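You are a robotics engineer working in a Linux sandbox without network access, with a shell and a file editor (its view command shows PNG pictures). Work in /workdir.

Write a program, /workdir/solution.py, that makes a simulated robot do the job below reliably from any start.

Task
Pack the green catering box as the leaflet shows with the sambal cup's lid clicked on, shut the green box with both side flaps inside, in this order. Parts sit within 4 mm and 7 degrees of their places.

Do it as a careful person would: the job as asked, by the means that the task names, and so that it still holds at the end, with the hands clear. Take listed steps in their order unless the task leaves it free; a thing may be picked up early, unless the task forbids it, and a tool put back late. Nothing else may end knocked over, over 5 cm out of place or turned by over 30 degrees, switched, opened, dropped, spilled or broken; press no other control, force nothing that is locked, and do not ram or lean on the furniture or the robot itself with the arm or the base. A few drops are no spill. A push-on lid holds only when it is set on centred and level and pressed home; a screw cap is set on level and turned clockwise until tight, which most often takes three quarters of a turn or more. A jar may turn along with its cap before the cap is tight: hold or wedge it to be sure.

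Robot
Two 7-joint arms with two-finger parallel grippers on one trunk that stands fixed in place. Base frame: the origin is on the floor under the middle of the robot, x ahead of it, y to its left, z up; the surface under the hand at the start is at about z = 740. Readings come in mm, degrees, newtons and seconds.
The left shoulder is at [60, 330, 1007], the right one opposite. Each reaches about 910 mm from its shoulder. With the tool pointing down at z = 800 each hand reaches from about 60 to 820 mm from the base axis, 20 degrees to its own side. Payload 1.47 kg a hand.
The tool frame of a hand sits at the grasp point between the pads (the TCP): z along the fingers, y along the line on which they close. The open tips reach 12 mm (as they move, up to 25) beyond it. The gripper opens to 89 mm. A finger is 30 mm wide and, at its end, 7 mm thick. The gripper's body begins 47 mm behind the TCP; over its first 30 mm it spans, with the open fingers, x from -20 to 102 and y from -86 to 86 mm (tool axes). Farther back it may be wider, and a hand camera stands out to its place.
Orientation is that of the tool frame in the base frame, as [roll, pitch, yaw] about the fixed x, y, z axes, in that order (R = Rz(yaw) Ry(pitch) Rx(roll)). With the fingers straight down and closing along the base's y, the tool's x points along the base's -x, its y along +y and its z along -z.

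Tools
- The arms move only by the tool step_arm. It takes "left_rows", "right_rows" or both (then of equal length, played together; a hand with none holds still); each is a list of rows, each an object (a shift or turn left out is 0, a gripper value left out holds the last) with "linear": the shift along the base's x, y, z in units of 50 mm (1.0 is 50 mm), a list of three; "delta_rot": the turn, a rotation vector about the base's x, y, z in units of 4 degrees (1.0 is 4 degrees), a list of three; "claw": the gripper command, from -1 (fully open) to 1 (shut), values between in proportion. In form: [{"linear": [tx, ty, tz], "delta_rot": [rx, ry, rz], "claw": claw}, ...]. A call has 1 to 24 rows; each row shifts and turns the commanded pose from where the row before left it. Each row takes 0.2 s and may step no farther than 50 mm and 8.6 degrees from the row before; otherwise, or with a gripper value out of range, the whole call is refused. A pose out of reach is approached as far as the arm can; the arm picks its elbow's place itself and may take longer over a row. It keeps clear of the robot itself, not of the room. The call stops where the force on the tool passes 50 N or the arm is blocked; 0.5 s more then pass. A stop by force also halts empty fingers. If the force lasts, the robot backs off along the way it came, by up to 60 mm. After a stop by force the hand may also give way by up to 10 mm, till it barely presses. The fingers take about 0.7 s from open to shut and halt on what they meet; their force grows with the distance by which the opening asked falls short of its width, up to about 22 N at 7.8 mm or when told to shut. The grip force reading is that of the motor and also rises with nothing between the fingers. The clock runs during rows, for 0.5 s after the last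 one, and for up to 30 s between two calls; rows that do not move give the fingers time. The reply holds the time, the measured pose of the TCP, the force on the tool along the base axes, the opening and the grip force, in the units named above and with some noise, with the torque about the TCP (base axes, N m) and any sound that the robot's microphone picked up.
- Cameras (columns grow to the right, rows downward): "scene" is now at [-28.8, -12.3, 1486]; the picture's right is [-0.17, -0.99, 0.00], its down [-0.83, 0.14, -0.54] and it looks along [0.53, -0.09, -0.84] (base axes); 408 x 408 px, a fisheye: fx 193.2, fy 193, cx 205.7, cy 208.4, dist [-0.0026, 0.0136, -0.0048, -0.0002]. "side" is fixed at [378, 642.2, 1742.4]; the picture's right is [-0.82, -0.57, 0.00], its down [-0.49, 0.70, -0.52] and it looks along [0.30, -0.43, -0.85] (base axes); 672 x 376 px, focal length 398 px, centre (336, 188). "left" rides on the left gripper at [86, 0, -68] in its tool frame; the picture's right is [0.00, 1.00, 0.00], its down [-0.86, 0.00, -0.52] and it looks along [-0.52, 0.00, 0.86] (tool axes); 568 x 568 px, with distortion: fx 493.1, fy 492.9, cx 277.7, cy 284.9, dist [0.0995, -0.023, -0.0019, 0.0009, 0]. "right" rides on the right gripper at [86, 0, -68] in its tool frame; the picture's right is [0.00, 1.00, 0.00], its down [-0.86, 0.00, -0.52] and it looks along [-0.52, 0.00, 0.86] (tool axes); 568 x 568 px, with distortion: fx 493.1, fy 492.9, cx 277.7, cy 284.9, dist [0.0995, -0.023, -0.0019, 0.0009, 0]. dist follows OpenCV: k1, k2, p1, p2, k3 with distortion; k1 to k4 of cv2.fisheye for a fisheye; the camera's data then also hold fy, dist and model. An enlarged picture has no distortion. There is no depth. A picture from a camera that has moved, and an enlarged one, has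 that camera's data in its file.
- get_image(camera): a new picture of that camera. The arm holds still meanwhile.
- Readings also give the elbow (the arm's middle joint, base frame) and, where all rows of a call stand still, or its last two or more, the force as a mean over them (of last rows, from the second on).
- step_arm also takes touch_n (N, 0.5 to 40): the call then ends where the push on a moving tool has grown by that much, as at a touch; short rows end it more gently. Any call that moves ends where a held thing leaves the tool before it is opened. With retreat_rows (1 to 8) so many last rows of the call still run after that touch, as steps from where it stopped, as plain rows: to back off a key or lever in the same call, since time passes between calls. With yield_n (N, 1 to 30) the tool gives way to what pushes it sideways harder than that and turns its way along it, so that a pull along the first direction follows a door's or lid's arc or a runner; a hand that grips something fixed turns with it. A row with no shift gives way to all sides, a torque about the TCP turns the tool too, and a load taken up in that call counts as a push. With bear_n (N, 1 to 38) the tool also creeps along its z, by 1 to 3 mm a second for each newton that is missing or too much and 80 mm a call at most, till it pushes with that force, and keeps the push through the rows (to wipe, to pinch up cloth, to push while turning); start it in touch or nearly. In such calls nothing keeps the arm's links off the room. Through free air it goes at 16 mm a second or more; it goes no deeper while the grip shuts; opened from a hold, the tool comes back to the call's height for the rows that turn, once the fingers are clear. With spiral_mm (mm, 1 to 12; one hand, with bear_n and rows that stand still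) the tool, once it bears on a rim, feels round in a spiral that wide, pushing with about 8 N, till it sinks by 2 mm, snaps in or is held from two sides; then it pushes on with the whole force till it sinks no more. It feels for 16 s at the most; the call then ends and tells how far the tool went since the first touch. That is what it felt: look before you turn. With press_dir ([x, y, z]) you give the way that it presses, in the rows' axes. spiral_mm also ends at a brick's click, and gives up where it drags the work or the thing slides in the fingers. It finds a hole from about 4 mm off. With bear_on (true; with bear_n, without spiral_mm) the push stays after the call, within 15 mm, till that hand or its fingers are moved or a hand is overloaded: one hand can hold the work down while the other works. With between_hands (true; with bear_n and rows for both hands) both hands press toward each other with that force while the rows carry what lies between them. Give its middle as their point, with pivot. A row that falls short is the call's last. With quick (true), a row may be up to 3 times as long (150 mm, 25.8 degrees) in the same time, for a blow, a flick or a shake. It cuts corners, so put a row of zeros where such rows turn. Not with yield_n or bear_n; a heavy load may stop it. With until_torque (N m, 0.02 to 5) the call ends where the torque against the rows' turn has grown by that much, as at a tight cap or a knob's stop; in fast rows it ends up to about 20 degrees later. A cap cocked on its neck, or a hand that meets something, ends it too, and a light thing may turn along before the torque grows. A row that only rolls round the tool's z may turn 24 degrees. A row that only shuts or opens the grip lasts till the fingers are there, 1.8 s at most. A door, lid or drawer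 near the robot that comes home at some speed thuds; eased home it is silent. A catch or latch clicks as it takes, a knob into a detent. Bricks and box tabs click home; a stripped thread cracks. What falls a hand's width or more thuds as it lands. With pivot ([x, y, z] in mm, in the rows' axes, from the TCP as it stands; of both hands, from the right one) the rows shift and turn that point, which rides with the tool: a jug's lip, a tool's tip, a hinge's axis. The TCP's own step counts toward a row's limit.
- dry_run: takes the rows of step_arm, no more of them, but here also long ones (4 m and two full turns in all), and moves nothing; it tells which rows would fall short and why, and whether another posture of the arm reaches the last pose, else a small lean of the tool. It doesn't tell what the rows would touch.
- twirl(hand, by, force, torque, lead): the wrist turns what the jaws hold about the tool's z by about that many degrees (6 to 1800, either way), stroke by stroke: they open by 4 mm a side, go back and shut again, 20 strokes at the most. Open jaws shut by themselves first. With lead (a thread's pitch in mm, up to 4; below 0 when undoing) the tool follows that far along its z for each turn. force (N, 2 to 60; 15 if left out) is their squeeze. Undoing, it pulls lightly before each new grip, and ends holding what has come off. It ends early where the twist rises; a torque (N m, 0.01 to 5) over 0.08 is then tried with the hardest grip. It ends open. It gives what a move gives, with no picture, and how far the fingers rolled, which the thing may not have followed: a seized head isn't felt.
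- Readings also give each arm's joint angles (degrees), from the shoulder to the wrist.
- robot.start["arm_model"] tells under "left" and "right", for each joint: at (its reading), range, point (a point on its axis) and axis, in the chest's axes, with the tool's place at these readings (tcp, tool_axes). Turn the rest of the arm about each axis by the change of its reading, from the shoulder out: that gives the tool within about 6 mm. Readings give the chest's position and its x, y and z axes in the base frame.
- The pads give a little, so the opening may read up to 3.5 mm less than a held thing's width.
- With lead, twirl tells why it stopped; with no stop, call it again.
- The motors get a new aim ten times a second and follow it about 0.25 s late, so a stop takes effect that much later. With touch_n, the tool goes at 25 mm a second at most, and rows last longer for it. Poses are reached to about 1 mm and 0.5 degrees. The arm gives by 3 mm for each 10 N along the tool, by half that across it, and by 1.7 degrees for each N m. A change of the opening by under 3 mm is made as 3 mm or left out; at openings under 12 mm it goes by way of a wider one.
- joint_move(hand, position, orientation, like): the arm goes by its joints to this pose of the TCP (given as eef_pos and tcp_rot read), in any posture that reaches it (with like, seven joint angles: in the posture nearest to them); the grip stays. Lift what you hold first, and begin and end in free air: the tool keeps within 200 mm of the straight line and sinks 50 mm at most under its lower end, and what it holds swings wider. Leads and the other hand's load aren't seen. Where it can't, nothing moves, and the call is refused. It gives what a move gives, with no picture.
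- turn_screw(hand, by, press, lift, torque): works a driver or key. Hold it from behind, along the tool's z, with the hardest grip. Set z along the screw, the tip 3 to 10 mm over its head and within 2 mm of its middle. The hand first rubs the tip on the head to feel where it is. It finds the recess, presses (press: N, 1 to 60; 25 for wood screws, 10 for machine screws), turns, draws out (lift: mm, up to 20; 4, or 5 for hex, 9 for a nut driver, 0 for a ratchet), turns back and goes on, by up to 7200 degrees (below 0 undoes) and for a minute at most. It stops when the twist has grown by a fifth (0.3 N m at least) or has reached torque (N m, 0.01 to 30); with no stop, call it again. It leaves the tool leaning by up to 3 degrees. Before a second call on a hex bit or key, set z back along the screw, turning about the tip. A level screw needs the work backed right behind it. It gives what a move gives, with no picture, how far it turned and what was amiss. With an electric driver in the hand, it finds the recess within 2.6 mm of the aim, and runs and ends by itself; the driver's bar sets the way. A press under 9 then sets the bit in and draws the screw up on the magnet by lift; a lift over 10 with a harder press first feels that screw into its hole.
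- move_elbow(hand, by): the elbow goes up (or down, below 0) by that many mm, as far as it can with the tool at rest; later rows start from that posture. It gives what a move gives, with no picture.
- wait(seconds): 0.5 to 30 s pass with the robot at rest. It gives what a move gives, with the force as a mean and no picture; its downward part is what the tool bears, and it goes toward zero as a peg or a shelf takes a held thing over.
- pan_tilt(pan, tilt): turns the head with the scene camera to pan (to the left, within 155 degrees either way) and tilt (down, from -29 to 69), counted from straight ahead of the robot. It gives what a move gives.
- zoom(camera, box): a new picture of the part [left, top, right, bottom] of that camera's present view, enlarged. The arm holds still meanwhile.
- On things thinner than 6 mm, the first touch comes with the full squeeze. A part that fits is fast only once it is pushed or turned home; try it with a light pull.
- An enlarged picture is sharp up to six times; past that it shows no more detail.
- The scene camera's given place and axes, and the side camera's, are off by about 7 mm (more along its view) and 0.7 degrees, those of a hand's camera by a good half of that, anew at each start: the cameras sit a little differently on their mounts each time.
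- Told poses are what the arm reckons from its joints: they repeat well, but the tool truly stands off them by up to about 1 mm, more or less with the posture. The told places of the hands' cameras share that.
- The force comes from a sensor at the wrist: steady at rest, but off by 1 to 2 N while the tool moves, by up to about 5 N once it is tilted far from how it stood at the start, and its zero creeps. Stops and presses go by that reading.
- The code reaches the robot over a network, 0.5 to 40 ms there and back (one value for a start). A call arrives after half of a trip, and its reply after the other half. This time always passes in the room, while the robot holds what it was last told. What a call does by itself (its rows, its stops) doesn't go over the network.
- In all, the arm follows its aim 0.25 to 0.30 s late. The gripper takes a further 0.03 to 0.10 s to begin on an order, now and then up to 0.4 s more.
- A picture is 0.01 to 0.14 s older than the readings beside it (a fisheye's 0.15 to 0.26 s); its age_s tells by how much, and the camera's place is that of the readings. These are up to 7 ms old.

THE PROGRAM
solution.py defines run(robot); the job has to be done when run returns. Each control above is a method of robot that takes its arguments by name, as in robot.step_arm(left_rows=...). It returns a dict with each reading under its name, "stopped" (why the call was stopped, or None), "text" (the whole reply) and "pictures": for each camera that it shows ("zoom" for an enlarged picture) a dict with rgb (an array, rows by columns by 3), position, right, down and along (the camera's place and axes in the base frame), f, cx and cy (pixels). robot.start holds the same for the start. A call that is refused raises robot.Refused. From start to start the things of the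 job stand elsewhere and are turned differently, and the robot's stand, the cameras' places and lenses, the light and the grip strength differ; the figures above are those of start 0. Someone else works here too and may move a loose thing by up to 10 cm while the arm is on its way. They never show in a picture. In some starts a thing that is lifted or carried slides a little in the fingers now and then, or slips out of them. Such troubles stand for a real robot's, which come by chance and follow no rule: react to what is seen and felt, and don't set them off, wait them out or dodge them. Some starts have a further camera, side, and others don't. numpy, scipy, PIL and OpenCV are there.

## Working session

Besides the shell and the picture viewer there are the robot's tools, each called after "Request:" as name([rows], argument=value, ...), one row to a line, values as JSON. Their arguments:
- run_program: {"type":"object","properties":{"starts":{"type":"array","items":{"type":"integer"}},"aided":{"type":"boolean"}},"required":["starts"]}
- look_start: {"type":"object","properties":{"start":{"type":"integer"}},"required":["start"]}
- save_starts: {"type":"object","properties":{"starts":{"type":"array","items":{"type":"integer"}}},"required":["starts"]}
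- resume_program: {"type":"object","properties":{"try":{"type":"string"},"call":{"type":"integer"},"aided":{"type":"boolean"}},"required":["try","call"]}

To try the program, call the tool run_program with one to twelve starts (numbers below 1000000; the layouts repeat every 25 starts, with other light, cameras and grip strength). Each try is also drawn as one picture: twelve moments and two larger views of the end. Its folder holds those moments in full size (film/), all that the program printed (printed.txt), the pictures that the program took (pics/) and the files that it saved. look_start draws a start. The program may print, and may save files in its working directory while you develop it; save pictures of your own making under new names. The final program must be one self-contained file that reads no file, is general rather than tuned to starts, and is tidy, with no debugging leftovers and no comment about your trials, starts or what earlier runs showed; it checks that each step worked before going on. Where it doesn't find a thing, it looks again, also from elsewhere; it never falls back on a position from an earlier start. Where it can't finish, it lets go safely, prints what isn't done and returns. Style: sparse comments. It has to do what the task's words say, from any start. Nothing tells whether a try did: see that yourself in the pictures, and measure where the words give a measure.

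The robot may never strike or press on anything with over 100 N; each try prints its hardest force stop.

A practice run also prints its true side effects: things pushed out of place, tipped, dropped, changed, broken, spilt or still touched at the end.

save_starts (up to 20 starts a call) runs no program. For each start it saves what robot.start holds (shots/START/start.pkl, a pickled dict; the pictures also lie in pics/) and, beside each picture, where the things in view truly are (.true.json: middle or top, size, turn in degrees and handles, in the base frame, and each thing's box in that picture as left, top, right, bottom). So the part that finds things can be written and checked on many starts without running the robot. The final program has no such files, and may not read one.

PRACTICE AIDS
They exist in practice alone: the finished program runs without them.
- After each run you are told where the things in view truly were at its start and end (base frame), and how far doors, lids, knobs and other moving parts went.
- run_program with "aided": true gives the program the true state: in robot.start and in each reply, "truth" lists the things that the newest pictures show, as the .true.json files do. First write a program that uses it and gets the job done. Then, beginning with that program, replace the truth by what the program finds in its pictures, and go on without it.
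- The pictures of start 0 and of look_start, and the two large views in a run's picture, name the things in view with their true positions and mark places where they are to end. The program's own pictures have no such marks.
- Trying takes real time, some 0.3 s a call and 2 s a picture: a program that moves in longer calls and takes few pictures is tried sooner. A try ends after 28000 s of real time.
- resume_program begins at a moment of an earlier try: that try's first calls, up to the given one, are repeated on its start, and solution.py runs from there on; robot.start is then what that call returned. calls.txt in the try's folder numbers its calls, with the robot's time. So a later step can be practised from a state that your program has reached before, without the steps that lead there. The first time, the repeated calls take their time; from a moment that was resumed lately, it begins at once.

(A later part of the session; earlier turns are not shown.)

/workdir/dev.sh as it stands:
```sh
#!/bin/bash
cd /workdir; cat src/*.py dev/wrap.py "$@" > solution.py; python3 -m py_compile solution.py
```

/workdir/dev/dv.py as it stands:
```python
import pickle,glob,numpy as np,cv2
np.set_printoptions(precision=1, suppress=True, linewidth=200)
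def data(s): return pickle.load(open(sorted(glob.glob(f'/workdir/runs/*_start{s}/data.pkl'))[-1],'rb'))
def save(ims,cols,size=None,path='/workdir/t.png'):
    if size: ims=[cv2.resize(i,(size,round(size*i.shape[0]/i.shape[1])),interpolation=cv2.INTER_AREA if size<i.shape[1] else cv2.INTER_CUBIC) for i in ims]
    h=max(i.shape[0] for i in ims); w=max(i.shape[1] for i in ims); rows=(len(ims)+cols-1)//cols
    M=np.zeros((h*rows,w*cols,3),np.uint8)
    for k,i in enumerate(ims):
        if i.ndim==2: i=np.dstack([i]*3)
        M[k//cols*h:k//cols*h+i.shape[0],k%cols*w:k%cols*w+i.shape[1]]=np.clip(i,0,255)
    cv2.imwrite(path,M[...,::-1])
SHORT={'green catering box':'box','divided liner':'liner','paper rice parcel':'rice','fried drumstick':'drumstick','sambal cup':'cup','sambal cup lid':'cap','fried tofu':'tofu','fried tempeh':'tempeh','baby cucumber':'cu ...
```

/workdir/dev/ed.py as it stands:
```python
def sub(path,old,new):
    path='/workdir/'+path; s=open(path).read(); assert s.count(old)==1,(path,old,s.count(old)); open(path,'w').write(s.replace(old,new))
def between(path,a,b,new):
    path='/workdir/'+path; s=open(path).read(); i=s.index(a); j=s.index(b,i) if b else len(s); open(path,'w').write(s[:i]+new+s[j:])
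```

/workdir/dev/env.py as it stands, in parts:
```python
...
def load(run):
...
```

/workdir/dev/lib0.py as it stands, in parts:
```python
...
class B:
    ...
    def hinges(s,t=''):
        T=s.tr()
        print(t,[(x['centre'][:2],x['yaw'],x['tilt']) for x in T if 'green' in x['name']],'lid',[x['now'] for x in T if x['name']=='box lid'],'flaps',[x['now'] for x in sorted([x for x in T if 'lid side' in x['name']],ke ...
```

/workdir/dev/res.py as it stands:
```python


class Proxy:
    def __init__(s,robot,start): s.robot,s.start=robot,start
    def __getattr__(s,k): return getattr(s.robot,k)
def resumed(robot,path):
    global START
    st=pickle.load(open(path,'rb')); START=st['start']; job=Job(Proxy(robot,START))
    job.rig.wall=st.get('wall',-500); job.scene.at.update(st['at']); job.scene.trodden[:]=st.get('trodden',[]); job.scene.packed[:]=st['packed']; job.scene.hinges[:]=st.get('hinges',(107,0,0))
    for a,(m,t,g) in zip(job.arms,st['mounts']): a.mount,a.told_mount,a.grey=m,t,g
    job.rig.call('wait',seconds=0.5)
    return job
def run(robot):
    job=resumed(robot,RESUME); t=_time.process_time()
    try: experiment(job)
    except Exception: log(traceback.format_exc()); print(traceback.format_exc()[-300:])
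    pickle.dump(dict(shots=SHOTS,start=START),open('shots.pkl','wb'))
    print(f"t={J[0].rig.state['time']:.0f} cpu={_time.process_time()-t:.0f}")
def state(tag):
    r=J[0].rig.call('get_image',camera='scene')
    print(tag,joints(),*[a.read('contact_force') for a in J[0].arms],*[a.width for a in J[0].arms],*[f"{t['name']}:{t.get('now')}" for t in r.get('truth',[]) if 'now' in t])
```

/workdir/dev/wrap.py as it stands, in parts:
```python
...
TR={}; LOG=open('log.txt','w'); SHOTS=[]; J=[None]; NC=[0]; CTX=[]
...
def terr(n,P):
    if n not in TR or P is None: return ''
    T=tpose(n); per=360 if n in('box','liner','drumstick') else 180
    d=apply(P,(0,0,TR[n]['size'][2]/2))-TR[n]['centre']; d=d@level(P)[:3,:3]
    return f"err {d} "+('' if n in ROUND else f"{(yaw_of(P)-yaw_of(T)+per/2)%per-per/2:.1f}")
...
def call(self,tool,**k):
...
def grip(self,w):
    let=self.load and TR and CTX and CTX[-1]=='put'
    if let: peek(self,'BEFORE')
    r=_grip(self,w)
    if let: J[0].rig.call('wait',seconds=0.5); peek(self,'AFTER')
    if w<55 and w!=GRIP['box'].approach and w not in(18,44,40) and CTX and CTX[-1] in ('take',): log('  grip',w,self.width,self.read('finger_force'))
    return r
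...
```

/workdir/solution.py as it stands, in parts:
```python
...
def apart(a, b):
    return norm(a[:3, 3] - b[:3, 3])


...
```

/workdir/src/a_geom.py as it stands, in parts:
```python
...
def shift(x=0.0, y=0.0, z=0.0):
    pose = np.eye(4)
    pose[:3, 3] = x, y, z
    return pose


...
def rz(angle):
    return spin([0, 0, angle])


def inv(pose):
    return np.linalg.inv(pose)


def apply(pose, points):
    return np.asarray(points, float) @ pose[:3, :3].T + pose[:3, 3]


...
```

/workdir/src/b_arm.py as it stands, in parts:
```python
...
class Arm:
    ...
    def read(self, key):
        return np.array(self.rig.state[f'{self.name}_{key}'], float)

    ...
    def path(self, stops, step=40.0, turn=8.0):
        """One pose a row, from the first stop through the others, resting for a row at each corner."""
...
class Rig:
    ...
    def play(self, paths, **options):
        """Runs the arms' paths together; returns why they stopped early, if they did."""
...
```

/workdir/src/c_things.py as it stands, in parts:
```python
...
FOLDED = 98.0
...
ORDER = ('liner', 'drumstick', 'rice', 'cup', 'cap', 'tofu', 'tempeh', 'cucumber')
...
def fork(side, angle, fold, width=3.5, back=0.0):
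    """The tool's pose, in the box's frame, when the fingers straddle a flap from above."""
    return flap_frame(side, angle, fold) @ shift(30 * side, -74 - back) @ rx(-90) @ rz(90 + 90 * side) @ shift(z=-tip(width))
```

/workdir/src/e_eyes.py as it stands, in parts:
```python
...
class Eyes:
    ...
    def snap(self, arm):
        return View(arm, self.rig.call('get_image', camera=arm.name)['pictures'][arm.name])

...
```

```bash
cd /workdir && python3 - <<'E'
exec(open('/workdir/dev/env.py').read())
import pickle,glob
for s in (1,4,5,7,10):
    d=pickle.load(open(f'/workdir/runs/024_start{s}/shots.pkl','rb'))['shots']; print('start',s)
    k=[i for i,x in enumerate(d) if 'shut' in x['ctx']]
    if not k: continue
    for x in d[k[0]-1:k[-1]+1]:
        T=x['truth']; B=shift(*T['box']['centre'])@rz(T['box']['yaw'])
        print(x['call'],x['hand'][0],np.array(T['box']['centre'][:2]),T['box']['yaw'],'lid',T.get('box lid',{}).get('now'),*[f"{n[:4]}{apply(inv(B),T[n]['centre'])[:2].round().astype(int)}" for n in ORDER if n in T and n!='cup'])
E
grep -c . runs/024_start1/calls.txt; sed -n 319,352p runs/024_start1/calls.txt | cut -c1-110
```

```text
start 1
318 l [461.  36.] -89.0 lid -15.9 line[ 1 -1] drum[31 35] rice[-54  20] cap[ -3 -23] tofu[ 45 -27] temp[ 74 -24] cucu[-58 -38]
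323 l [461.  36.] -89.0 lid -15.9 line[ 1 -1] drum[31 35] rice[-54  20] cap[ -3 -23] tofu[ 45 -27] temp[ 74 -24] cucu[-58 -38]
327 l [460.  35.] -89.0 lid -15.2 line[ 1 -1] drum[31 36] rice[-53  20] cap[ -2 -23] tofu[ 45 -27] temp[ 74 -23] cucu[-58 -38]
330 r [460.  35.] -89.0 lid -15.2 line[1 0] drum[31 36] rice[-53  20] cap[ -2 -22] tofu[ 45 -27] temp[ 74 -23] cucu[-58 -38]
334 r [460.  35.] -89.0 lid -15.1 line[1 0] drum[31 36] rice[-53  20] cap[ -2 -22] tofu[ 45 -27] temp[ 74 -23] cucu[-58 -38]
340 l [460.  35.] -89.0 lid 48.5 line[ 1 -1] drum[31 33] rice[-54  17] cap[ -3 -26] tofu[ 44 -30] temp[ 74 -27] cucu[-57 -40]
341 r [460.  35.] -89.0 lid 48.5 line[ 1 -1] drum[31 33] rice[-54  17] cap[ -3 -26] tofu[ 44 -30] temp[ 74 -27] cucu[-57 -40]
344 l [460.  35.] -89.0 lid 48.5 line[ 1 -1] drum[31 33] rice[-54  17] cap[ -3 -26] tofu[ 44 -30] temp[ 74 -27] cucu[-57 -40]
345 r [460.  35.] -89.0 lid 48.5 line[ 1 -1] drum[31 33] rice[-54  17] cap[ -3 -26] tofu[ 44 -30] temp[ 74 -27] cucu[-57 -40]
353 r [460.  35.] -89.0 lid 98.0 line[ 1 -1] drum[31 33] rice[-54  17] cap[ -3 -25] tofu[ 44 -30] temp[ 73 -27] cucu[-58 -40]
355 r [460.  35.] -89.0 lid 98.0 line[ 1 -1] drum[31 33] rice[-54  17] cap[ -3 -25] tofu[ 44 -30] temp[ 73 -27] cucu[-58 -40]
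start 4
325 r [366.   1.] -91.0 lid -10.3 line[0 0] drum[29 38] rice[-56  20] cap[ -9 -25] tofu[ 39 -23] temp[ 70 -23] cucu[-55 -44]
328 l [366.   1.] -91.0 lid -10.3 line[0 0] drum[29 38] rice[-56  20] cap[ -9 -25] tofu[ 39 -23] temp[ 70 -23] cucu[-55 -44]
332 l [367.   2.] -90.0 lid -8.6 line[0 0] drum[30 37] rice[-56  20] cap[ -9 -25] tofu[ 40 -24] temp[ 71 -24] cucu[-55 -44]
337 r [367.   2.] -90.0 lid -8.7 line[0 0] drum[30 37] rice[-56  20] cap[ -8 -25] tofu[ 40 -24] temp[ 71 -24] cucu[-55 -44]
341 r [367.   2.] -90.0 lid -8.7 line[0 0] drum[30 37] rice[-56  20] cap[ -8 -26] tofu[ 40 -24] temp[ 71 -24] cucu[-55 -44]
347 l [367.   1.] -91.0 lid 47.2 line[0 0] drum[30 36] rice[-55  17] cap[ -8 -28] tofu[ 40 -26] temp[ 71 -26] cucu[-54 -46]
348 r [367.   1.] -91.0 lid 47.2 line[0 0] drum[30 36] rice[-55  17] cap[ -8 -28] tofu[ 40 -26] temp[ 71 -26] cucu[-54 -46]
start 5
301 r [ 368. -107.] -119.0 lid -9.9 line[2 1] drum[33 37] rice[-55  20] cap[ 55 147] tofu[ 43 -24] temp[ 77 -23] cucu[-54 -38]
305 l [ 368. -107.] -119.0 lid -9.9 line[2 1] drum[33 37] rice[-55  20] cap[ 55 147] tofu[ 43 -24] temp[ 77 -23] cucu[-54 -38]
309 l [ 367. -108.] -119.0 lid -9.7 line[2 0] drum[33 37] rice[-55  20] cap[ 53 147] tofu[ 44 -25] temp[ 77 -24] cucu[-54 -38]
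314 r [ 367. -108.] -119.0 lid -9.7 line[2 0] drum[34 36] rice[-55  20] cap[ 53 147] tofu[ 44 -25] temp[ 77 -24] cucu[-54 -38]
318 r [ 367. -108.] -119.0 lid -9.7 line[2 0] drum[34 36] rice[-55  20] cap[ 53 147] tofu[ 44 -25] temp[ 77 -24] cucu[-54 -38]
324 l [ 369. -108.] -120.0 lid 49.3 line[2 0] drum[33 36] rice[-55  18] cap[ 52 146] tofu[ 44 -24] temp[ 77 -22] cucu[-53 -40]
325 r [ 369. -108.] -120.0 lid 49.3 line[2 0] drum[33 36] rice[-55  18] cap[ 52 146] tofu[ 44 -24] temp[ 77 -22] cucu[-53 -40]
start 7
322 r [431.  33.] -89.0 lid -10.3 line[ 4 -2] drum[34 35] rice[-55  19] cap[  0 -23] tofu[ 46 -27] temp[ 75 -26] cucu[-51 -43]
325 l [431.  33.] -89.0 lid -10.3 line[ 4 -2] drum[34 35] rice[-55  19] cap[  0 -23] tofu[ 46 -27] temp[ 75 -26] cucu[-51 -43]
329 l [431.  33.] -89.0 lid -10.2 line[ 3 -1] drum[34 35] rice[-55  19] cap[  0 -22] tofu[ 46 -27] temp[ 75 -26] cucu[-51 -43]
334 r [431.  33.] -89.0 lid -10.0 line[ 4 -1] drum[34 35] rice[-55  19] cap[  0 -22] tofu[ 46 -27] temp[ 75 -26] cucu[-51 -43]
338 r [431.  33.] -89.0 lid -9.9 line[ 4 -1] drum[34 35] rice[-55  19] cap[  0 -22] tofu[ 46 -27] temp[ 75 -26] cucu[-51 -43]
344 l [433.  32.] -89.0 lid 47.9 line[ 3 -2] drum[33 34] rice[-55  17] cap[ -1 -24] tofu[ 46 -29] temp[ 75 -27] cucu[-51 -45]
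345 r [433.  32.] -89.0 lid 47.9 line[ 3 -2] drum[33 34] rice[-55  17] cap[ -1 -24] tofu[ 46 -29] temp[ 75 -27] cucu[-51 -45]
start 10
295 r [404. 140.] -76.0 lid -11.1 line[1 2] drum[31 39] rice[-57  21] cap[ -1 -19] tofu[ 44 -24] temp[ 75 -21] cucu[-51 -38]
298 l [404. 140.] -76.0 lid -11.1 line[1 2] drum[31 39] rice[-57  21] cap[ -1 -19] tofu[ 44 -24] temp[ 75 -21] cucu[-51 -38]
302 l [405. 140.] -76.0 lid -6.7 line[1 2] drum[31 38] rice[-57  21] cap[ -1 -19] tofu[ 44 -24] temp[ 75 -22] cucu[-51 -39]
307 r [405. 140.] -76.0 lid -6.7 line[1 2] drum[31 38] rice[-57  21] cap[ -1 -19] tofu[ 44 -24] temp[ 75 -22] cucu[-51 -39]
311 r [405. 139.] -76.0 lid -7.2 line[2 3] drum[31 39] rice[-56  22] cap[  0 -18] tofu[ 43 -24] temp[ 75 -22] cucu[-52 -38]
317 l [404. 139.] -76.0 lid 50.2 line[2 3] drum[32 37] rice[-56  23] cap[ -2 -19] tofu[ 43 -27] temp[ 74 -26] cucu[-52 -38]
318 r [404. 139.] -76.0 lid 50.2 line[2 3] drum[32 37] rice[-56  23] cap[ -2 -19] tofu[ 43 -27] temp[ 74 -26] cucu[-52 -38]
356
319 449.0 s step_arm
320 449.8 s step_arm
321 452.6 s step_arm
322 455.6 s step_arm
323 455.6 s get_image
324 459.0 s step_arm
325 459.9 s step_arm
326 463.5 s step_arm
327 463.5 s get_image
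328 464.9 s step_arm
329 470.2 s step_arm
330 470.2 s get_image
331 473.5 s step_arm
332 474.6 s step_arm
333 478.2 s step_arm
334 478.2 s get_image
335 479.0 s step_arm
336 482.7 s step_arm
337 483.7 s step_arm
338 484.6 s step_arm
339 486.2 s step_arm
340 486.2 s get_image
341 486.2 s get_image
342 489.5 s step_arm
343 492.8 s step_arm
344 492.8 s get_image
345 492.8 s get_image
346 493.8 s step_arm
347 495.7 s joint_move
348 499.6 s step_arm
349 501.8 s step_arm
350 502.7 s step_arm
351 506.8 s joint_move
352 508.1 s step_arm
```

```bash
cd /workdir && cat > dev/x5.py <<'E'
RESUME='/workdir/runs/024_start1/state_318.pkl'
def show(job,tag):
    job.rig.call('get_image',camera='scene'); job.eyes.snap(job.rig.left); T=TR; B=shift(*T['box']['centre'])@rz(T['box']['yaw'])
    print(tag,T['box']['centre'],T['box']['tilt'],T['box']['foot_top_z'],'lid',T.get('box lid',{}).get('now'),*[f"{n[:4]}{apply(inv(B),T[n]['centre'])[1]:.0f}" for n in ('liner','rice','tofu')],*[a.read('contact_force') for a in job.arms])
def experiment(job):
    box, lid = job.scene.at['box'], job.scene.hinges[0]
    show(job,'start')
    job.rig.right.grip(0); show(job,'pinched')
    A=np.linspace(lid,48,17)
    for k in range(0,16,2):
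        job.rig.play({arm: np.array([box @ fork(-arm.side, a, FOLDED) for a in A[k:k+3]]) for arm in job.arms}); show(job,f'{A[k+2]:.0f}')
    for arm in job.arms: arm.grip(14); show(job,'open')
    job.rig.play({arm: arm.path([arm.pose, arm.pose @ shift(z=-70)], 15) for arm in job.arms}); show(job,'out')
E
./dev.sh dev/res.py dev/x5.py
```

```text
(no output)
```

Request:
resume_program(try="024_start1", call=334, aided=true)

```text
start 1: the program ran to its end; ended at 504 s after 39 calls; force stops 0; side effects: none; picture: runs/026_start1/film.png
truly, at the start (base frame, mm): green catering box middle [616.0, 5.0, 769.0], turned 97.0 degrees; divided liner middle [415.0, 288.0, 753.0], turned -171.0 degrees; paper rice parcel middle [703.0, 417.0, 764.0], turned -83.0 degrees; baby cucumber middle [684.0, -200.0, 756.0], turned -32.0 degrees; fried drumstick middle [717.0, 308.0, 760.0], turned -75.0 degrees; sambal cup middle [772.0, 139.0, 755.0], turned 128.0 degrees; fried tofu middle [659.0, -260.0, 758.0], turned -117.0 degrees; fried tempeh middle [635.0, -319.0, 760.0], turned -108.0 degrees; sambal cup lid middle [509.0, -171.0, 745.0], turned -100.0 degrees; lid side flap middle [548.0, -128.0, 856.0], turned to -0.0 degrees (shut 101.0, open 0.0); box lid middle [530.0, -7.0, 865.0], turned to -8.1 degrees (shut 97.0, open 0.0); lid side flap middle [516.0, 116.0, 856.0], turned to -0.0 degrees (shut 101.0, open 0.0); shallow steel dish middle [659.0, -260.0, 746.0], turned -112.0 degrees; shallow steel dish middle [711.0, 353.0, 746.0], turned -83.0 degrees
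truly, at the end (base frame, mm): green catering box middle [460.0, 34.0, 769.0], turned -89.0 degrees; divided liner middle [459.0, 33.0, 754.0], turned -89.0 degrees; paper rice parcel middle [475.0, 87.0, 763.0], turned 91.0 degrees; baby cucumber middle [557.0, -122.0, 752.0], turned -106.0 degrees; fried drumstick middle [496.0, 4.0, 760.0], turned -88.0 degrees; sambal cup middle [437.0, 36.0, 758.0], turned 35.0 degrees; fried tofu middle [434.0, -13.0, 758.0], turned -87.0 degrees; fried tempeh middle [435.0, -40.0, 759.0], turned -89.0 degrees; sambal cup lid middle [437.0, 36.0, 772.0], turned -9.0 degrees; lid side flap middle [474.0, -67.0, 828.0], turned to 91.0 degrees (shut 101.0, open 0.0); lid side flap middle [470.0, 135.0, 828.0], turned to 91.0 degrees (shut 101.0, open 0.0); box lid middle [482.0, 34.0, 849.0], turned to 48.4 degrees (shut 97.0, open 0.0); shallow steel dish middle [659.0, -260.0, 746.0], turned -112.0 degrees; shallow steel dish middle [711.0, 353.0, 746.0], turned -83.0 degrees
truly, parts that move: lid side flap turns from 101 (shut) to 0 (open) degrees: -0 at the start, -0 to -0 on the way, -0 at the end; box lid turns from 97 (shut) to 0 (open) degrees: -8.1 at the start, -16 to 48.4 on the way, 48.4 at the end; lid side flap turns from 101 (shut) to 0 (open) degrees: -0 at the start, -0 to -0 on the way, -0 at the end; lid side flap turns from 101 (shut) to 0 (open) degrees: -0 at the start, -0 to -0 on the way, -0 at the end; lid side flap turns from 101 (shut) to 0 (open) degrees: -0 at the start, -0 to 99.4 on the way, 99.3 at the end; lid side flap turns from 101 (shut) to 0 (open) degrees: -0 at the start, -0 to -0 on the way, -0 at the end; lid side flap turns from 101 (shut) to 0 (open) degrees: -0 at the start, -0.2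 to -0 on the way, -0.2 at the end; lid side flap turns from 101 (shut) to 0 (open) degrees: -0 at the start, -0 to 0.2 on the way, 0.2 at the end
start [459.0, 32.0, 769.0] 0 [740.0, 797.0] lid -15.1 line-1 rice17 tofu-27 [-0.4 -0.9 -0.8] [-0.8  0.8  2.8]
pinched [459.0, 32.0, 769.0] 0 [740.0, 797.0] lid -15.1 line-1 rice17 tofu-27 [-0.3 -1.  -1.1] [-0.9  0.5  2.9]
104 [459.0, 32.0, 769.0] 0 [740.0, 797.0] lid -7.5 line-1 rice16 tofu-27 [ 0.1 -1.7 -0.9] [-0.1  1.3  0. ]
96 [459.0, 32.0, 769.0] 0 [740.0, 797.0] lid 0.5 line-1 rice17 tofu-27 [ 0.3 -1.7  1.2] [0.  0.6 0. ]
88 [459.0, 32.0, 769.0] 0 [740.0, 797.0] lid 7.8 line-1 rice17 tofu-28 [ 0.2 -0.3  0.2] [-0.8  0.   1.4]
80 [459.0, 32.0, 769.0] 0 [740.0, 797.0] lid 16.4 line-1 rice17 tofu-27 [ 0.5 -0.5 -0.3] [-0.4  0.1 -0.1]
72 [458.0, 33.0, 769.0] 0 [740.0, 797.0] lid 23.8 line-1 rice17 tofu-27 [ 0.4 -2.1  0.3] [0.2 1.3 0. ]
64 [459.0, 33.0, 769.0] 0 [740.0, 797.0] lid 31.6 line-1 rice17 tofu-28 [ 0.5 -2.4 -0.3] [0.3 2.  0.6]
56 [459.0, 33.0, 769.0] 0 [740.0, 797.0] lid 39.6 line0 rice18 tofu-27 [ 0.4 -3.2  0.9] [0.4 2.2 0.7]
48 [460.0, 34.0, 769.0] 0 [740.0, 797.0] lid 48.2 line-1 rice16 tofu-27 [-0.1 -2.9  1.6] [ 0.8  3.  -0.2]
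open [460.0, 34.0, 769.0] 0 [740.0, 797.0] lid 48.2 line-1 rice16 tofu-27 [0.4 0.2 0.4] [0.4 1.7 0.6]
open [460.0, 34.0, 769.0] 0 [740.0, 797.0] lid 48.4 line-1 rice16 tofu-27 [ 0.4 -0.2  0.2] [0.5 0.8 0.5]
out [460.0, 34.0, 769.0] 0 [740.0, 797.0] lid 48.4 line-1 rice16 tofu-27 [ 0.6  0.4 -0.1] [0.5 0.8 0.2]
t=504 cpu=1
```

```bash
cd /workdir && python3 - <<'E'
exec(open('dev/ed.py').read())
between('dev/x5.py','def experiment',None,'''def experiment(job):
    box, lid = job.scene.at['box'], job.scene.hinges[0]
    job.rig.right.grip(0)
    job.rig.play({arm: np.array([arm.pose] + [box @ fork(-arm.side, a, FOLDED) for a in np.linspace(lid, 48, 17)[1:]]) for arm in job.arms})
    show(job,'down')
    for arm in job.arms: arm.grip(14)
    show(job,'open')
    job.rig.play({arm: arm.path([arm.pose, arm.pose @ shift(z=-70)], 15) for arm in job.arms}); show(job,'out')
''')
E
./dev.sh dev/res.py dev/x5.py
```

```text
(no output)
```

Request:
resume_program(try="024_start1", call=334, aided=true)

```text
start 1: the program ran to its end; ended at 497 s after 12 calls; force stops 0; side effects: none; picture: runs/027_start1/film.png
truly, at the start (base frame, mm): green catering box middle [616.0, 5.0, 769.0], turned 97.0 degrees; divided liner middle [415.0, 288.0, 753.0], turned -171.0 degrees; paper rice parcel middle [703.0, 417.0, 764.0], turned -83.0 degrees; baby cucumber middle [684.0, -200.0, 756.0], turned -32.0 degrees; fried drumstick middle [717.0, 308.0, 760.0], turned -75.0 degrees; sambal cup middle [772.0, 139.0, 755.0], turned 128.0 degrees; fried tofu middle [659.0, -260.0, 758.0], turned -117.0 degrees; fried tempeh middle [635.0, -319.0, 760.0], turned -108.0 degrees; sambal cup lid middle [509.0, -171.0, 745.0], turned -100.0 degrees; lid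 side flap middle [548.0, -128.0, 856.0], turned to -0.0 degrees (shut 101.0, open 0.0); box lid middle [530.0, -7.0, 865.0], turned to -8.1 degrees (shut 97.0, open 0.0); lid side flap middle [516.0, 116.0, 856.0], turned to -0.0 degrees (shut 101.0, open 0.0); shallow steel dish middle [659.0, -260.0, 746.0], turned -112.0 degrees; shallow steel dish middle [711.0, 353.0, 746.0], turned -83.0 degrees
truly, at the end (base frame, mm): green catering box middle [459.0, 32.0, 769.0], turned -88.0 degrees; divided liner middle [459.0, 31.0, 754.0], turned -88.0 degrees; paper rice parcel middle [474.0, 85.0, 763.0], turned 91.0 degrees; baby cucumber middle [557.0, -122.0, 752.0], turned -106.0 degrees; fried drumstick middle [496.0, 2.0, 760.0], turned -87.0 degrees; fried tofu middle [434.0, -15.0, 758.0], turned -87.0 degrees; fried tempeh middle [436.0, -43.0, 759.0], turned -88.0 degrees; sambal cup lid middle [437.0, 34.0, 772.0], turned -9.0 degrees; lid side flap middle [525.0, -80.0, 860.0], turned to 56.8 degrees (shut 101.0, open 0.0); lid side flap middle [519.0, 147.0, 860.0], turned to 56.1 degrees (shut 101.0, open 0.0); box lid middle [541.0, 34.0, 866.0], turned to -4.0 degrees (shut 97.0, open 0.0); shallow steel dish middle [659.0, -260.0, 746.0], turned -112.0 degrees; shallow steel dish middle [711.0, 353.0, 746.0], turned -83.0 degrees
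truly, parts that move: lid side flap turns from 101 (shut) to 0 (open) degrees: -0 at the start, -0 to -0 on the way, -0 at the end; box lid turns from 97 (shut) to 0 (open) degrees: -8.1 at the start, -15.1 to -2 on the way, -4 at the end; lid side flap turns from 101 (shut) to 0 (open) degrees: -0 at the start, -0 to -0 on the way, -0 at the end; lid side flap turns from 101 (shut) to 0 (open) degrees: 99.4 at the start, 99.3 to 99.4 on the way, 99.3 at the end; lid side flap turns from 101 (shut) to 0 (open) degrees: 96.3 at the start, 96.3 to 96.3 on the way, 96.3 at the end; lid side flap turns from 101 (shut) to 0 (open) degrees: 99.2 at the start, 90.9 to 99.2 on the way, 90.9 at the end; lid side flap turns from 101 (shut) to 0 (open) degrees: 91.8 at the start, 56.1 to 91.9 on the way, 56.1 at the end; lid side flap turns from 101 (shut) to 0 (open) degrees: 99.3 at the start, 99.3 to 99.3 on the way, 99.3 at the end
down [459.0, 32.0, 769.0] 0 [740.0, 797.0] lid -2.1 line-0 rice17 tofu-27 [ 0.4 -0.3 -0.1] [-0.2  1.3  0.2]
open [459.0, 32.0, 769.0] 0 [740.0, 797.0] lid -2.0 line-0 rice17 tofu-27 [ 0.4 -0.5  0. ] [-0.4  0.1 -0.1]
out [459.0, 32.0, 769.0] 0 [740.0, 797.0] lid -4.0 line-0 rice17 tofu-27 [0.1 0.  0.1] [-0.8  0.3 -0.1]
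t=497 cpu=0
```

```bash
cd /workdir && cut -c1-330 runs/027_start1/log.txt | head; tail -12 runs/027_start1/calls.txt; grep -h STOP runs/026_start1/log.txt runs/024_start{1,4,5,7,10}/log.txt | cut -c1-250
```

```text
[3 493] STOP step_arm stopped in row 4 (left hand): the held thing left the tool; the commanded pose is now the measured one l[-29,25,58,108,-18,67,45] r[30,20,-2,101,5,66,34]
335 486.7 s wait
336 492.2 s step_arm
337 493.4 s step_arm
338 493.5 s get_image
339 493.5 s get_image
340 494.4 s step_arm
341 495.4 s step_arm
342 495.4 s get_image
343 495.4 s get_image
344 497.0 s step_arm
345 497.0 s get_image
346 497.0 s get_image
[13 496] STOP step_arm stopped in row 2 (left hand): the held thing left the tool; the commanded pose is now the measured one l[-38,10,64,124,-14,50,43] r[34,12,-2,116,-1,51,39]
[34 65] STOP step_arm stopped in row 4 (left hand): the force on the tool changed by as much as was asked; the commanded pose now lies on the row's line, as far along as the tool got l[23,39,31,94,-29,64,-114] r[-6,-18,0,103,13,96,86]
[274 376] STOP step_arm stopped in row 10 (right hand): the held thing left the tool; the commanded pose is now the measured one l[-6,-18,0,103,13,96,86] r[13,9,8,128,-2,44,17]
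[252 345] STOP step_arm stopped in row 3 (right hand): the force on the tool changed by as much as was asked; the commanded pose now lies on the row's line, as far along as the tool got l[-6,-18,0,103,13,96,86] r[23,3,24,148,-27,22,72]
[197 311] STOP step_arm stopped in row 7 (right hand): the arm was blocked (forearm on something outside); the commanded pose is now the measured one l[-5,-18,0,102,13,96,86] r[31,-50,-42,166,9,24,-59]
[202 349] STOP step_arm stopped in row 7 (right hand): the arm was blocked (forearm on something outside); the commanded pose is now the measured one l[-5,-18,0,102,13,96,86] r[31,-50,-42,166,9,24,-60]
[207 386] STOP step_arm stopped in row 6 (right hand): the arm was blocked (forearm on something outside); the commanded pose is now the measured one l[-5,-18,0,102,13,96,86] r[31,-49,-42,166,10,24,-60]
[212 424] STOP step_arm stopped in row 6 (right hand): the arm was blocked (forearm on something outside); the commanded pose is now the measured one l[-5,-18,0,102,13,96,86] r[31,-50,-42,166,10,23,-60]
[291 527] STOP step_arm stopped in row 4 (right hand): the force on the tool changed by as much as was asked; the commanded pose now lies on the row's line, as far along as the tool got l[-5,-18,0,102,13,96,86] r[24,8,19,140,-5,32,-12]
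[256 350] STOP step_arm stopped in row 14 (right hand): the held thing left the tool; the commanded pose is now the measured one l[-6,-18,0,103,13,96,85] r[20,-6,6,143,1,42,32]
[108 157] STOP step_arm stopped in row 1 (left hand): the force on the tool passed its limit at 50 N (the readings are from after the stop); the commanded pose is now the measured one l[129,-36,-99,143,-81,47,14] r[-6,-18,0,102,13,96,85]
```

```bash
cd /workdir && python3 - <<'E'
exec(open('dev/ed.py').read())
between('dev/x5.py','def experiment',None,'''def follow(job,paths):
    for _ in range(6):
        why=job.rig.play({a:np.array([a.pose,*p]) for a,p in paths.items()})
        if not why or 'left the tool' not in why: return why
        print(why[:40])
        a,p=next(iter(paths.items())); k=min(np.argmin([apart(a.pose,q) for q in p])+1,len(p)-1); paths={a:p[k:] for a,p in paths.items()}
def experiment(job):
    box, lid = job.scene.at['box'], job.scene.hinges[0]
    job.rig.right.grip(0)
    follow(job,{arm:[box @ fork(-arm.side, a, FOLDED) for a in np.linspace(lid, 48, 17)[1:]] for arm in job.arms})
    show(job,'down')
    for arm in job.arms: arm.grip(14)
    show(job,'open')
    follow(job,{arm: arm.path([arm.pose, arm.pose @ shift(z=-70)], 15)[1:] for arm in job.arms}); show(job,'out')
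''')
E
./dev.sh dev/res.py dev/x5.py; sed -i 's/^def run(robot):\n    job=resumed/XX/' solution.py
```

```text
(no output)
```

Request:
resume_program(try="024_start1", call=334, aided=true)

```text
start 1: the program ran to its end; ended at 500 s after 13 calls; force stops 0; side effects: none; picture: runs/028_start1/film.png
truly, at the start (base frame, mm): green catering box middle [616.0, 5.0, 769.0], turned 97.0 degrees; divided liner middle [415.0, 288.0, 753.0], turned -171.0 degrees; paper rice parcel middle [703.0, 417.0, 764.0], turned -83.0 degrees; baby cucumber middle [684.0, -200.0, 756.0], turned -32.0 degrees; fried drumstick middle [717.0, 308.0, 760.0], turned -75.0 degrees; sambal cup middle [772.0, 139.0, 755.0], turned 128.0 degrees; fried tofu middle [659.0, -260.0, 758.0], turned -117.0 degrees; fried tempeh middle [635.0, -319.0, 760.0], turned -108.0 degrees; sambal cup lid middle [509.0, -171.0, 745.0], turned -100.0 degrees; lid side flap middle [548.0, -128.0, 856.0], turned to -0.0 degrees (shut 101.0, open 0.0); box lid middle [530.0, -7.0, 865.0], turned to -8.1 degrees (shut 97.0, open 0.0); lid side flap middle [516.0, 116.0, 856.0], turned to -0.0 degrees (shut 101.0, open 0.0); shallow steel dish middle [659.0, -260.0, 746.0], turned -112.0 degrees; shallow steel dish middle [711.0, 353.0, 746.0], turned -83.0 degrees
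truly, at the end (base frame, mm): green catering box middle [458.0, 34.0, 769.0], turned -88.0 degrees; divided liner middle [457.0, 33.0, 754.0], turned -88.0 degrees; paper rice parcel middle [473.0, 87.0, 763.0], turned 92.0 degrees; baby cucumber middle [557.0, -122.0, 752.0], turned -106.0 degrees; fried drumstick middle [495.0, 4.0, 760.0], turned -87.0 degrees; sambal cup middle [435.0, 36.0, 758.0], turned 35.0 degrees; fried tofu middle [432.0, -13.0, 758.0], turned -87.0 degrees; fried tempeh middle [434.0, -41.0, 759.0], turned -88.0 degrees; sambal cup lid middle [435.0, 36.0, 772.0], turned -9.0 degrees; lid side flap middle [467.0, 135.0, 829.0], turned to 90.9 degrees (shut 101.0, open 0.0); lid side flap middle [474.0, -67.0, 829.0], turned to 90.9 degrees (shut 101.0, open 0.0); box lid middle [481.0, 34.0, 849.0], turned to 47.9 degrees (shut 97.0, open 0.0); shallow steel dish middle [659.0, -260.0, 746.0], turned -112.0 degrees; shallow steel dish middle [711.0, 353.0, 746.0], turned -83.0 degrees
truly, parts that move: lid side flap turns from 101 (shut) to 0 (open) degrees: -0 at the start, -0 to -0 on the way, -0 at the end; box lid turns from 97 (shut) to 0 (open) degrees: -8.1 at the start, -15.1 to 47.9 on the way, 47.9 at the end; lid side flap turns from 101 (shut) to 0 (open) degrees: -0 at the start, -0 to -0 on the way, -0 at the end; lid side flap turns from 101 (shut) to 0 (open) degrees: 99.4 at the start, 99.3 to 99.4 on the way, 99.3 at the end; lid side flap turns from 101 (shut) to 0 (open) degrees: 96.3 at the start, 96.3 to 96.3 on the way, 96.3 at the end; lid side flap turns from 101 (shut) to 0 (open) degrees: 99.2 at the start, 99.2 to 99.2 on the way, 99.2 at the end; lid side flap turns from 101 (shut) to 0 (open) degrees: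 91.8 at the start, 91.8 to 91.8 on the way, 91.8 at the end; lid side flap turns from 101 (shut) to 0 (open) degrees: 93 at the start, 90.9 to 93 on the way, 90.9 at the end
stopped in row 4 (left hand): the held t
down [458.0, 33.0, 769.0] 0 [740.0, 797.0] lid 47.7 line-1 rice17 tofu-28 [ 0.2 -0.2  0. ] [ 0.6 -0.9  1.1]
open [458.0, 34.0, 769.0] 0 [740.0, 797.0] lid 47.9 line-1 rice17 tofu-28 [0.1 0.  0.5] [0.6 0.6 0.6]
out [458.0, 34.0, 769.0] 0 [740.0, 797.0] lid 47.9 line-1 rice17 tofu-28 [ 0.3 -0.5  0.5] [0.7 0.5 0.1]
t=500 cpu=0
```

```bash
cd /workdir && ls runs/024_start10/state_* | tr '\n' ' '; sed -i "s#024_start1/state_318#024_start10/state_295#; s/^    job.rig.right.grip(0)/    show(job,'start'); job.rig.right.grip(0); show(job,'pinch')/" dev/x5.py && ./dev.sh dev/res.py dev/x5.py
```

```text
runs/024_start10/state_116.pkl runs/024_start10/state_147.pkl runs/024_start10/state_177.pkl runs/024_start10/state_207.pkl runs/024_start10/state_237.pkl runs/024_start10/state_266.pkl runs/024_start10/state_295.pkl runs/024_start10/state_86.pkl 
```

Request:
resume_program(try="024_start10", call=311, aided=true)

```text
start 10: the program ran to its end; ended at 426 s after 16 calls; force stops 1, the hardest at 50 N; side effects: none; picture: runs/029_start10/film.png
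truly, at the start (base frame, mm): green catering box middle [661.0, -78.0, 769.0], turned 95.0 degrees; divided liner middle [422.0, -104.0, 753.0], turned 33.0 degrees; paper rice parcel middle [618.0, 313.0, 764.0], turned -62.0 degrees; baby cucumber middle [694.0, -317.0, 756.0], turned 9.0 degrees; fried drumstick middle [669.0, 216.0, 760.0], turned -54.0 degrees; sambal cup middle [500.0, -404.0, 755.0], turned -94.0 degrees; fried tofu middle [715.0, -379.0, 758.0], turned -76.0 degrees; fried tempeh middle [735.0, -438.0, 760.0], turned -67.0 degrees; sambal cup lid middle [522.0, -243.0, 745.0], turned -11.0 degrees; lid side flap middle [567.0, 37.0, 856.0], turned to -0.0 degrees (shut 101.0, open 0.0); box lid middle [575.0, -85.0, 865.0], turned to -8.1 degrees (shut 97.0, open 0.0); shallow steel dish middle [648.0, 256.0, 746.0], turned -62.0 degrees
truly, at the end (base frame, mm): green catering box middle [405.0, 139.0, 769.0], turned -76.0 degrees; divided liner middle [407.0, 138.0, 754.0], turned -77.0 degrees; paper rice parcel middle [413.0, 199.0, 763.0], turned 104.0 degrees; baby cucumber middle [356.0, 180.0, 756.0], turned 105.0 degrees; fried drumstick middle [448.0, 118.0, 760.0], turned -74.0 degrees; sambal cup middle [386.0, 136.0, 758.0], turned 71.0 degrees; fried tofu middle [389.0, 91.0, 758.0], turned -76.0 degrees; fried tempeh middle [398.0, 61.0, 759.0], turned -76.0 degrees; sambal cup lid middle [385.0, 136.0, 773.0], turned 30.0 degrees; lid side flap middle [440.0, 46.0, 827.0], turned to 97.4 degrees (shut 101.0, open 0.0); lid side flap middle [393.0, 238.0, 827.0], turned to 97.9 degrees (shut 101.0, open 0.0); box lid middle [425.0, 144.0, 848.0], turned to 50.1 degrees (shut 97.0, open 0.0); shallow steel dish middle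 [648.0, 256.0, 746.0], turned -62.0 degrees
truly, parts that move: lid side flap turns from 101 (shut) to 0 (open) degrees: -0 at the start, -0 to -0 on the way, -0 at the end; box lid turns from 97 (shut) to 0 (open) degrees: -8.1 at the start, -11.1 to 50.1 on the way, 50.1 at the end; lid side flap turns from 101 (shut) to 0 (open) degrees: -0 at the start, -0 to -0 on the way, -0 at the end; lid side flap turns from 101 (shut) to 0 (open) degrees: -0 at the start, -0 to -0 on the way, -0 at the end; lid side flap turns from 101 (shut) to 0 (open) degrees: -0 at the start, -0 to -0 on the way, -0 at the end; lid side flap turns from 101 (shut) to 0 (open) degrees: -0 at the start, -0 to -0 on the way, -0 at the end; lid side flap turns from 101 (shut) to 0 (open) degrees: -0 at the start, -0 to -0 on the way, -0 at the end; lid side flap turns from 101 (shut) to 0 (open) degrees: -0 at the start, -0 to -0 on the way, -0 at the end
start [405.0, 139.0, 769.0] 0 [740.0, 797.0] lid -7.3 line3 rice22 tofu-24 [ 0.2 -0.3  0.2] [ 0.1 -0.1  0.2]
pinch [405.0, 140.0, 769.0] 0 [740.0, 797.0] lid -7.4 line2 rice22 tofu-23 [ 0.1 -0.4  0.1] [ 0.6 -0.5  0. ]
down [405.0, 139.0, 769.0] 0 [740.0, 797.0] lid 50.0 line2 rice22 tofu-27 [ 0.   0.4 -0.3] [-0.4  0.4  0.2]
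open [405.0, 139.0, 769.0] 0 [740.0, 797.0] lid 50.1 line2 rice22 tofu-27 [ 0.   0.  -0.3] [-0.5  0.2 -0.1]
out [405.0, 139.0, 769.0] 0 [740.0, 797.0] lid 50.1 line2 rice22 tofu-27 [ 0.1 -0.2 -0.3] [-0.9  0.2  0. ]
t=426 cpu=0
```

```bash
cd /workdir && python3 - <<'E'
exec(open('dev/ed.py').read())
between('dev/x5.py','def experiment',None,'''def experiment(job):
    box, lid = job.scene.at['box'], job.scene.hinges[0]
    job.rig.right.grip(0); show(job,'pinch'); print(lid, terr('box',box))
    A=np.linspace(lid,48,17)
    for k in range(0,16,4):
        follow(job,{arm:[box @ fork(-arm.side, a, FOLDED) for a in A[k+1:k+5]] for arm in job.arms}); show(job,f'{A[k+4]:.0f}')
''')
sub('dev/x5.py',"('liner','rice','tofu')","('liner','rice','tofu','tempeh','cap','drumstick')")
E
./dev.sh dev/res.py dev/x5.py
```

```text
(no output)
```

Request:
resume_program(try="024_start10", call=311, aided=true)

```text
start 10: the program ran to its end; ended at 424 s after 16 calls; force stops 0; side effects: meal carton lid right flap is still touched; picture: runs/030_start10/film.png
truly, at the start (base frame, mm): green catering box middle [661.0, -78.0, 769.0], turned 95.0 degrees; divided liner middle [422.0, -104.0, 753.0], turned 33.0 degrees; paper rice parcel middle [618.0, 313.0, 764.0], turned -62.0 degrees; baby cucumber middle [694.0, -317.0, 756.0], turned 9.0 degrees; fried drumstick middle [669.0, 216.0, 760.0], turned -54.0 degrees; sambal cup middle [500.0, -404.0, 755.0], turned -94.0 degrees; fried tofu middle [715.0, -379.0, 758.0], turned -76.0 degrees; fried tempeh middle [735.0, -438.0, 760.0], turned -67.0 degrees; sambal cup lid middle [522.0, -243.0, 745.0], turned -11.0 degrees; lid side flap middle [567.0, 37.0, 856.0], turned to -0.0 degrees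 (shut 101.0, open 0.0); box lid middle [575.0, -85.0, 865.0], turned to -8.1 degrees (shut 97.0, open 0.0); shallow steel dish middle [648.0, 256.0, 746.0], turned -62.0 degrees
truly, at the end (base frame, mm): green catering box middle [405.0, 140.0, 769.0], turned -76.0 degrees; divided liner middle [407.0, 139.0, 754.0], turned -77.0 degrees; paper rice parcel middle [413.0, 200.0, 763.0], turned 104.0 degrees; baby cucumber middle [355.0, 181.0, 756.0], turned 105.0 degrees; fried drumstick middle [448.0, 119.0, 760.0], turned -74.0 degrees; fried tofu middle [389.0, 92.0, 758.0], turned -76.0 degrees; sambal cup lid middle [385.0, 136.0, 773.0], turned 30.0 degrees; lid side flap middle [439.0, 47.0, 827.0], turned to 97.3 degrees (shut 101.0, open 0.0); lid side flap middle [393.0, 238.0, 827.0], turned to 98.9 degrees (shut 101.0, open 0.0); box lid middle [425.0, 145.0, 847.0], turned to 50.2 degrees (shut 97.0, open 0.0); shallow steel dish middle [648.0, 256.0, 746.0], turned -62.0 degrees
truly, parts that move: lid side flap turns from 101 (shut) to 0 (open) degrees: -0 at the start, -0 to -0 on the way, -0 at the end; box lid turns from 97 (shut) to 0 (open) degrees: -8.1 at the start, -8.1 to 50.2 on the way, 50.2 at the end; lid side flap turns from 101 (shut) to 0 (open) degrees: 95.6 at the start, 95.6 to 95.7 on the way, 95.7 at the end; lid side flap turns from 101 (shut) to 0 (open) degrees: 97.7 at the start, 97.7 to 99.1 on the way, 98.9 at the end; lid side flap turns from 101 (shut) to 0 (open) degrees: 97.2 at the start, 97.2 to 97.2 on the way, 97.2 at the end; lid side flap turns from 101 (shut) to 0 (open) degrees: 97.6 at the start, 97.6 to 97.6 on the way, 97.6 at the end; lid side flap turns from 101 (shut) to 0 (open) degrees: 97.7 at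 the start, 97.7 to 97.7 on the way, 97.7 at the end; lid side flap turns from 101 (shut) to 0 (open) degrees: 98.9 at the start, 98.4 to 98.9 on the way, 98.4 at the end
pinch [405.0, 140.0, 769.0] 0 [740.0, 797.0] lid -7.3 line2 rice22 tofu-23 temp-21 cap-18 drum39 [ 0.1 -0.4  0.1] [ 0.6 -0.4  0.2]
105.80997903879204 err [ 0.8 -0.7 -0.5] 0.3
91 [405.0, 139.0, 769.0] 0 [740.0, 798.0] lid 6.9 line2 rice22 tofu-25 temp-23 cap-19 drum38 [ 0.  -0.2  0.2] [ 0.2 -0.3 -0.1]
77 [405.0, 139.0, 769.0] 0 [740.0, 797.0] lid 21.3 line2 rice22 tofu-25 temp-23 cap-19 drum38 [ 0.1 -0.4  0. ] [-0.2 -0.4  0.1]
62 [405.0, 139.0, 769.0] 0 [740.0, 797.0] lid 35.9 line2 rice22 tofu-26 temp-25 cap-20 drum37 [-0.2 -0.2 -0.2] [ 0.  -0.9 -0.2]
48 [405.0, 140.0, 769.0] 0 [740.0, 797.0] lid 50.2 line2 rice22 tofu-27 temp-26 cap-20 drum37 [0.2 0.2 0. ] [-0.2 -0.6  0.3]
t=424 cpu=0
```

```bash
cd /workdir && python3 - <<'E'
exec(open('dev/ed.py').read())
between('dev/x5.py','def experiment',None,'''def experiment(job):
    box, lid = job.scene.at['box'], job.scene.hinges[0]
    job.rig.right.grip(0); job.rig.call('wait',seconds=5); show(job,'pinch')
    A=np.linspace(lid,48,17)
    for k in range(0,16,8):
        follow(job,{arm:[shift(z=-1.5*(arm.side<0))@box @ fork(-arm.side, a, FOLDED) for a in A[k+1:k+9]] for arm in job.arms}); show(job,f'{A[k+8]:.0f}')
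    for arm in job.arms: arm.grip(14)
    follow(job,{arm: arm.path([arm.pose, arm.pose @ shift(z=-70)], 15)[1:] for arm in job.arms}); show(job,'out')
''')
E
./dev.sh dev/res.py dev/x5.py
```

```text
(no output)
```

Request:
resume_program(try="024_start10", call=311, aided=true)

```text
start 10: the program ran to its end; ended at 433 s after 16 calls; force stops 0; side effects: none; picture: runs/031_start10/film.png
truly, at the start (base frame, mm): green catering box middle [661.0, -78.0, 769.0], turned 95.0 degrees; divided liner middle [422.0, -104.0, 753.0], turned 33.0 degrees; paper rice parcel middle [618.0, 313.0, 764.0], turned -62.0 degrees; baby cucumber middle [694.0, -317.0, 756.0], turned 9.0 degrees; fried drumstick middle [669.0, 216.0, 760.0], turned -54.0 degrees; sambal cup middle [500.0, -404.0, 755.0], turned -94.0 degrees; fried tofu middle [715.0, -379.0, 758.0], turned -76.0 degrees; fried tempeh middle [735.0, -438.0, 760.0], turned -67.0 degrees; sambal cup lid middle [522.0, -243.0, 745.0], turned -11.0 degrees; lid side flap middle [567.0, 37.0, 856.0], turned to -0.0 degrees (shut 101.0, open 0.0); box lid middle [575.0, -85.0, 865.0], turned to -8.1 degrees (shut 97.0, open 0.0); shallow steel dish middle [648.0, 256.0, 746.0], turned -62.0 degrees
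truly, at the end (base frame, mm): green catering box middle [405.0, 140.0, 769.0], turned -76.0 degrees; divided liner middle [407.0, 139.0, 754.0], turned -76.0 degrees; paper rice parcel middle [413.0, 200.0, 763.0], turned 104.0 degrees; baby cucumber middle [356.0, 181.0, 756.0], turned 105.0 degrees; fried drumstick middle [449.0, 119.0, 760.0], turned -73.0 degrees; sambal cup middle [386.0, 137.0, 758.0], turned 72.0 degrees; fried tofu middle [391.0, 92.0, 758.0], turned -75.0 degrees; fried tempeh middle [400.0, 63.0, 759.0], turned -75.0 degrees; sambal cup lid middle [386.0, 137.0, 773.0], turned 31.0 degrees; lid side flap middle [440.0, 47.0, 826.0], turned to 97.4 degrees (shut 101.0, open 0.0); lid side flap middle [392.0, 238.0, 826.0], turned to 98.7 degrees (shut 101.0, open 0.0); box lid middle [425.0, 145.0, 847.0], turned to 50.9 degrees (shut 97.0, open 0.0); shallow steel dish middle [648.0, 256.0, 746.0], turned -62.0 degrees
truly, parts that move: lid side flap turns from 101 (shut) to 0 (open) degrees: -0 at the start, -0 to -0 on the way, -0 at the end; box lid turns from 97 (shut) to 0 (open) degrees: -8.1 at the start, -8.1 to 50.9 on the way, 50.9 at the end; lid side flap turns from 101 (shut) to 0 (open) degrees: 95.6 at the start, 95.6 to 95.7 on the way, 95.7 at the end; lid side flap turns from 101 (shut) to 0 (open) degrees: 97.7 at the start, 97.7 to 98.7 on the way, 98.7 at the end; lid side flap turns from 101 (shut) to 0 (open) degrees: 97.2 at the start, 97.2 to 97.2 on the way, 97.2 at the end; lid side flap turns from 101 (shut) to 0 (open) degrees: 97.6 at the start, 97.4 to 98.7 on the way, 98.7 at the end; lid side flap turns from 101 (shut) to 0 (open) degrees: 98.2 at the start, 98.2 to 98.2 on the way, 98.2 at the end;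 lid side flap turns from 101 (shut) to 0 (open) degrees: 98 at the start, 98 to 98 on the way, 98 at the end
pinch [405.0, 140.0, 769.0] 0 [740.0, 797.0] lid -7.4 line2 rice22 tofu-24 temp-22 cap-18 drum39 [ 0.3 -0.3  0.2] [0.4 0.  0.3]
77 [405.0, 139.0, 769.0] 0 [740.0, 797.0] lid 21.6 line2 rice22 tofu-24 temp-23 cap-19 drum39 [ 0.3 -0.1  0. ] [ 0.7 -0.6  1.7]
48 [405.0, 140.0, 769.0] 0 [740.0, 797.0] lid 50.7 line2 rice22 tofu-25 temp-23 cap-19 drum38 [ 0.  -0.2 -0.3] [-0.5  0.1  4.1]
out [405.0, 140.0, 769.0] 0 [740.0, 797.0] lid 50.9 line2 rice22 tofu-25 temp-23 cap-19 drum38 [-0.1 -0.7 -0.5] [-0.4 -0.2  0.2]
t=432 cpu=0
```

```bash
cd /workdir; grep -A16 "pack drumstick" runs/024_start10/log.txt | cut -c1-200; grep -h "held.*J3" runs/024*/log.txt | awk '{print $NF}' | python3 -c "
import sys,numpy as np
x=np.abs(np.array([float(l) for l in sys.stdin])); print(np.percentile(x,[50,75,90,95,99]),len(x))"; python3 - <<'E'
import pickle,numpy as np
st=pickle.load(open('/workdir/shots/1/start.pkl','rb')); print(st['arm_model']['left']['range'],st['arm_model']['left']['point'],st['arm_model']['left']['at'])
E
```

```text
[86 128] pack drumstick
[86 128] take drumstick
[90 133]   fit drumstick [29] 0.95 moved 0.5 err [0.2 1.2 0. ] -0.1 
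[93 138]   fit drumstick [30] 0.76 moved 1.9 err [0.2 0.9 1.8] -0.4 
[93 138]   fit drumstick [29, 30] 0.79 moved 1.2 err [-0.2  1.1  1.1] -0.3 
[97 144]   grip 36.5 38.4 4.9
[99 145]   held 31 err [-1.9  0.7  1.5] -0.3 tilt 0 38.4 5.3 J3 -137.2
[100 146]   took True left 0/0 cost 53 width 38.4 force 4.2
[100 146] put left
[103 153]   held 32 err [-1.8  0.8  1.6] 0.0 tilt 1 38.4 4.8 J3 -83.6
[103 153]   fit liner [32] 0.69 moved 0.5 err [-0.3  0.1  0. ] -0.4 
[107 157]   held 33 err [-1.7  0.6  0.8] -0.2 tilt 0 38.9 5.0 J3 -99.4
[107 157]   BEFORE drum[ 1.3  0.7 13.5]0 tilt 0 box [404.0, 140.0, 769.0] -76.0 line[ 1.2  0.7 -0.5]0
[108 157] STOP step_arm stopped in row 1 (left hand): the force on the tool passed its limit at 50 N (the readings are from after the stop); the commanded pose is now the measured one l[129,-36,-99,14
[108 157] TEXT step_arm stops so far: 1, the hardest at 50 N
[110 158]   held 34 err [-0.4 -4.1 15.2] -4.3 tilt 0 40.5 0.0 J3 -99.3
[110 158]   AFTER drum[ 0.4  5.1 -0.5]4 tilt 0 box [404.0, 140.0, 769.0] -76.0 line[ 1.5  1.7 -0.5]0
[13.4   24.2   33.36  40.36  85.728] 345
[[-175.0, 175.0], [-116.0, 118.0], [-175.0, 175.0], [-3.0, 181.0], [-175.0, 175.0], [-95.0, 178.0], [-175.0, 175.0]] [[60.0, 330.0, 0.0], [60.0, 330.0, 0.0], [36.1, 508.7, 231.0], [79.4, 487.5, 251.8], [354.6, 269.8, 263.9], [354.6, 269.8, 263.9], [409.1, 216.6, 167.0]] [82.38, -37.98, -49.79, 127.27, -28.46, 80.6, -135.5]
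```

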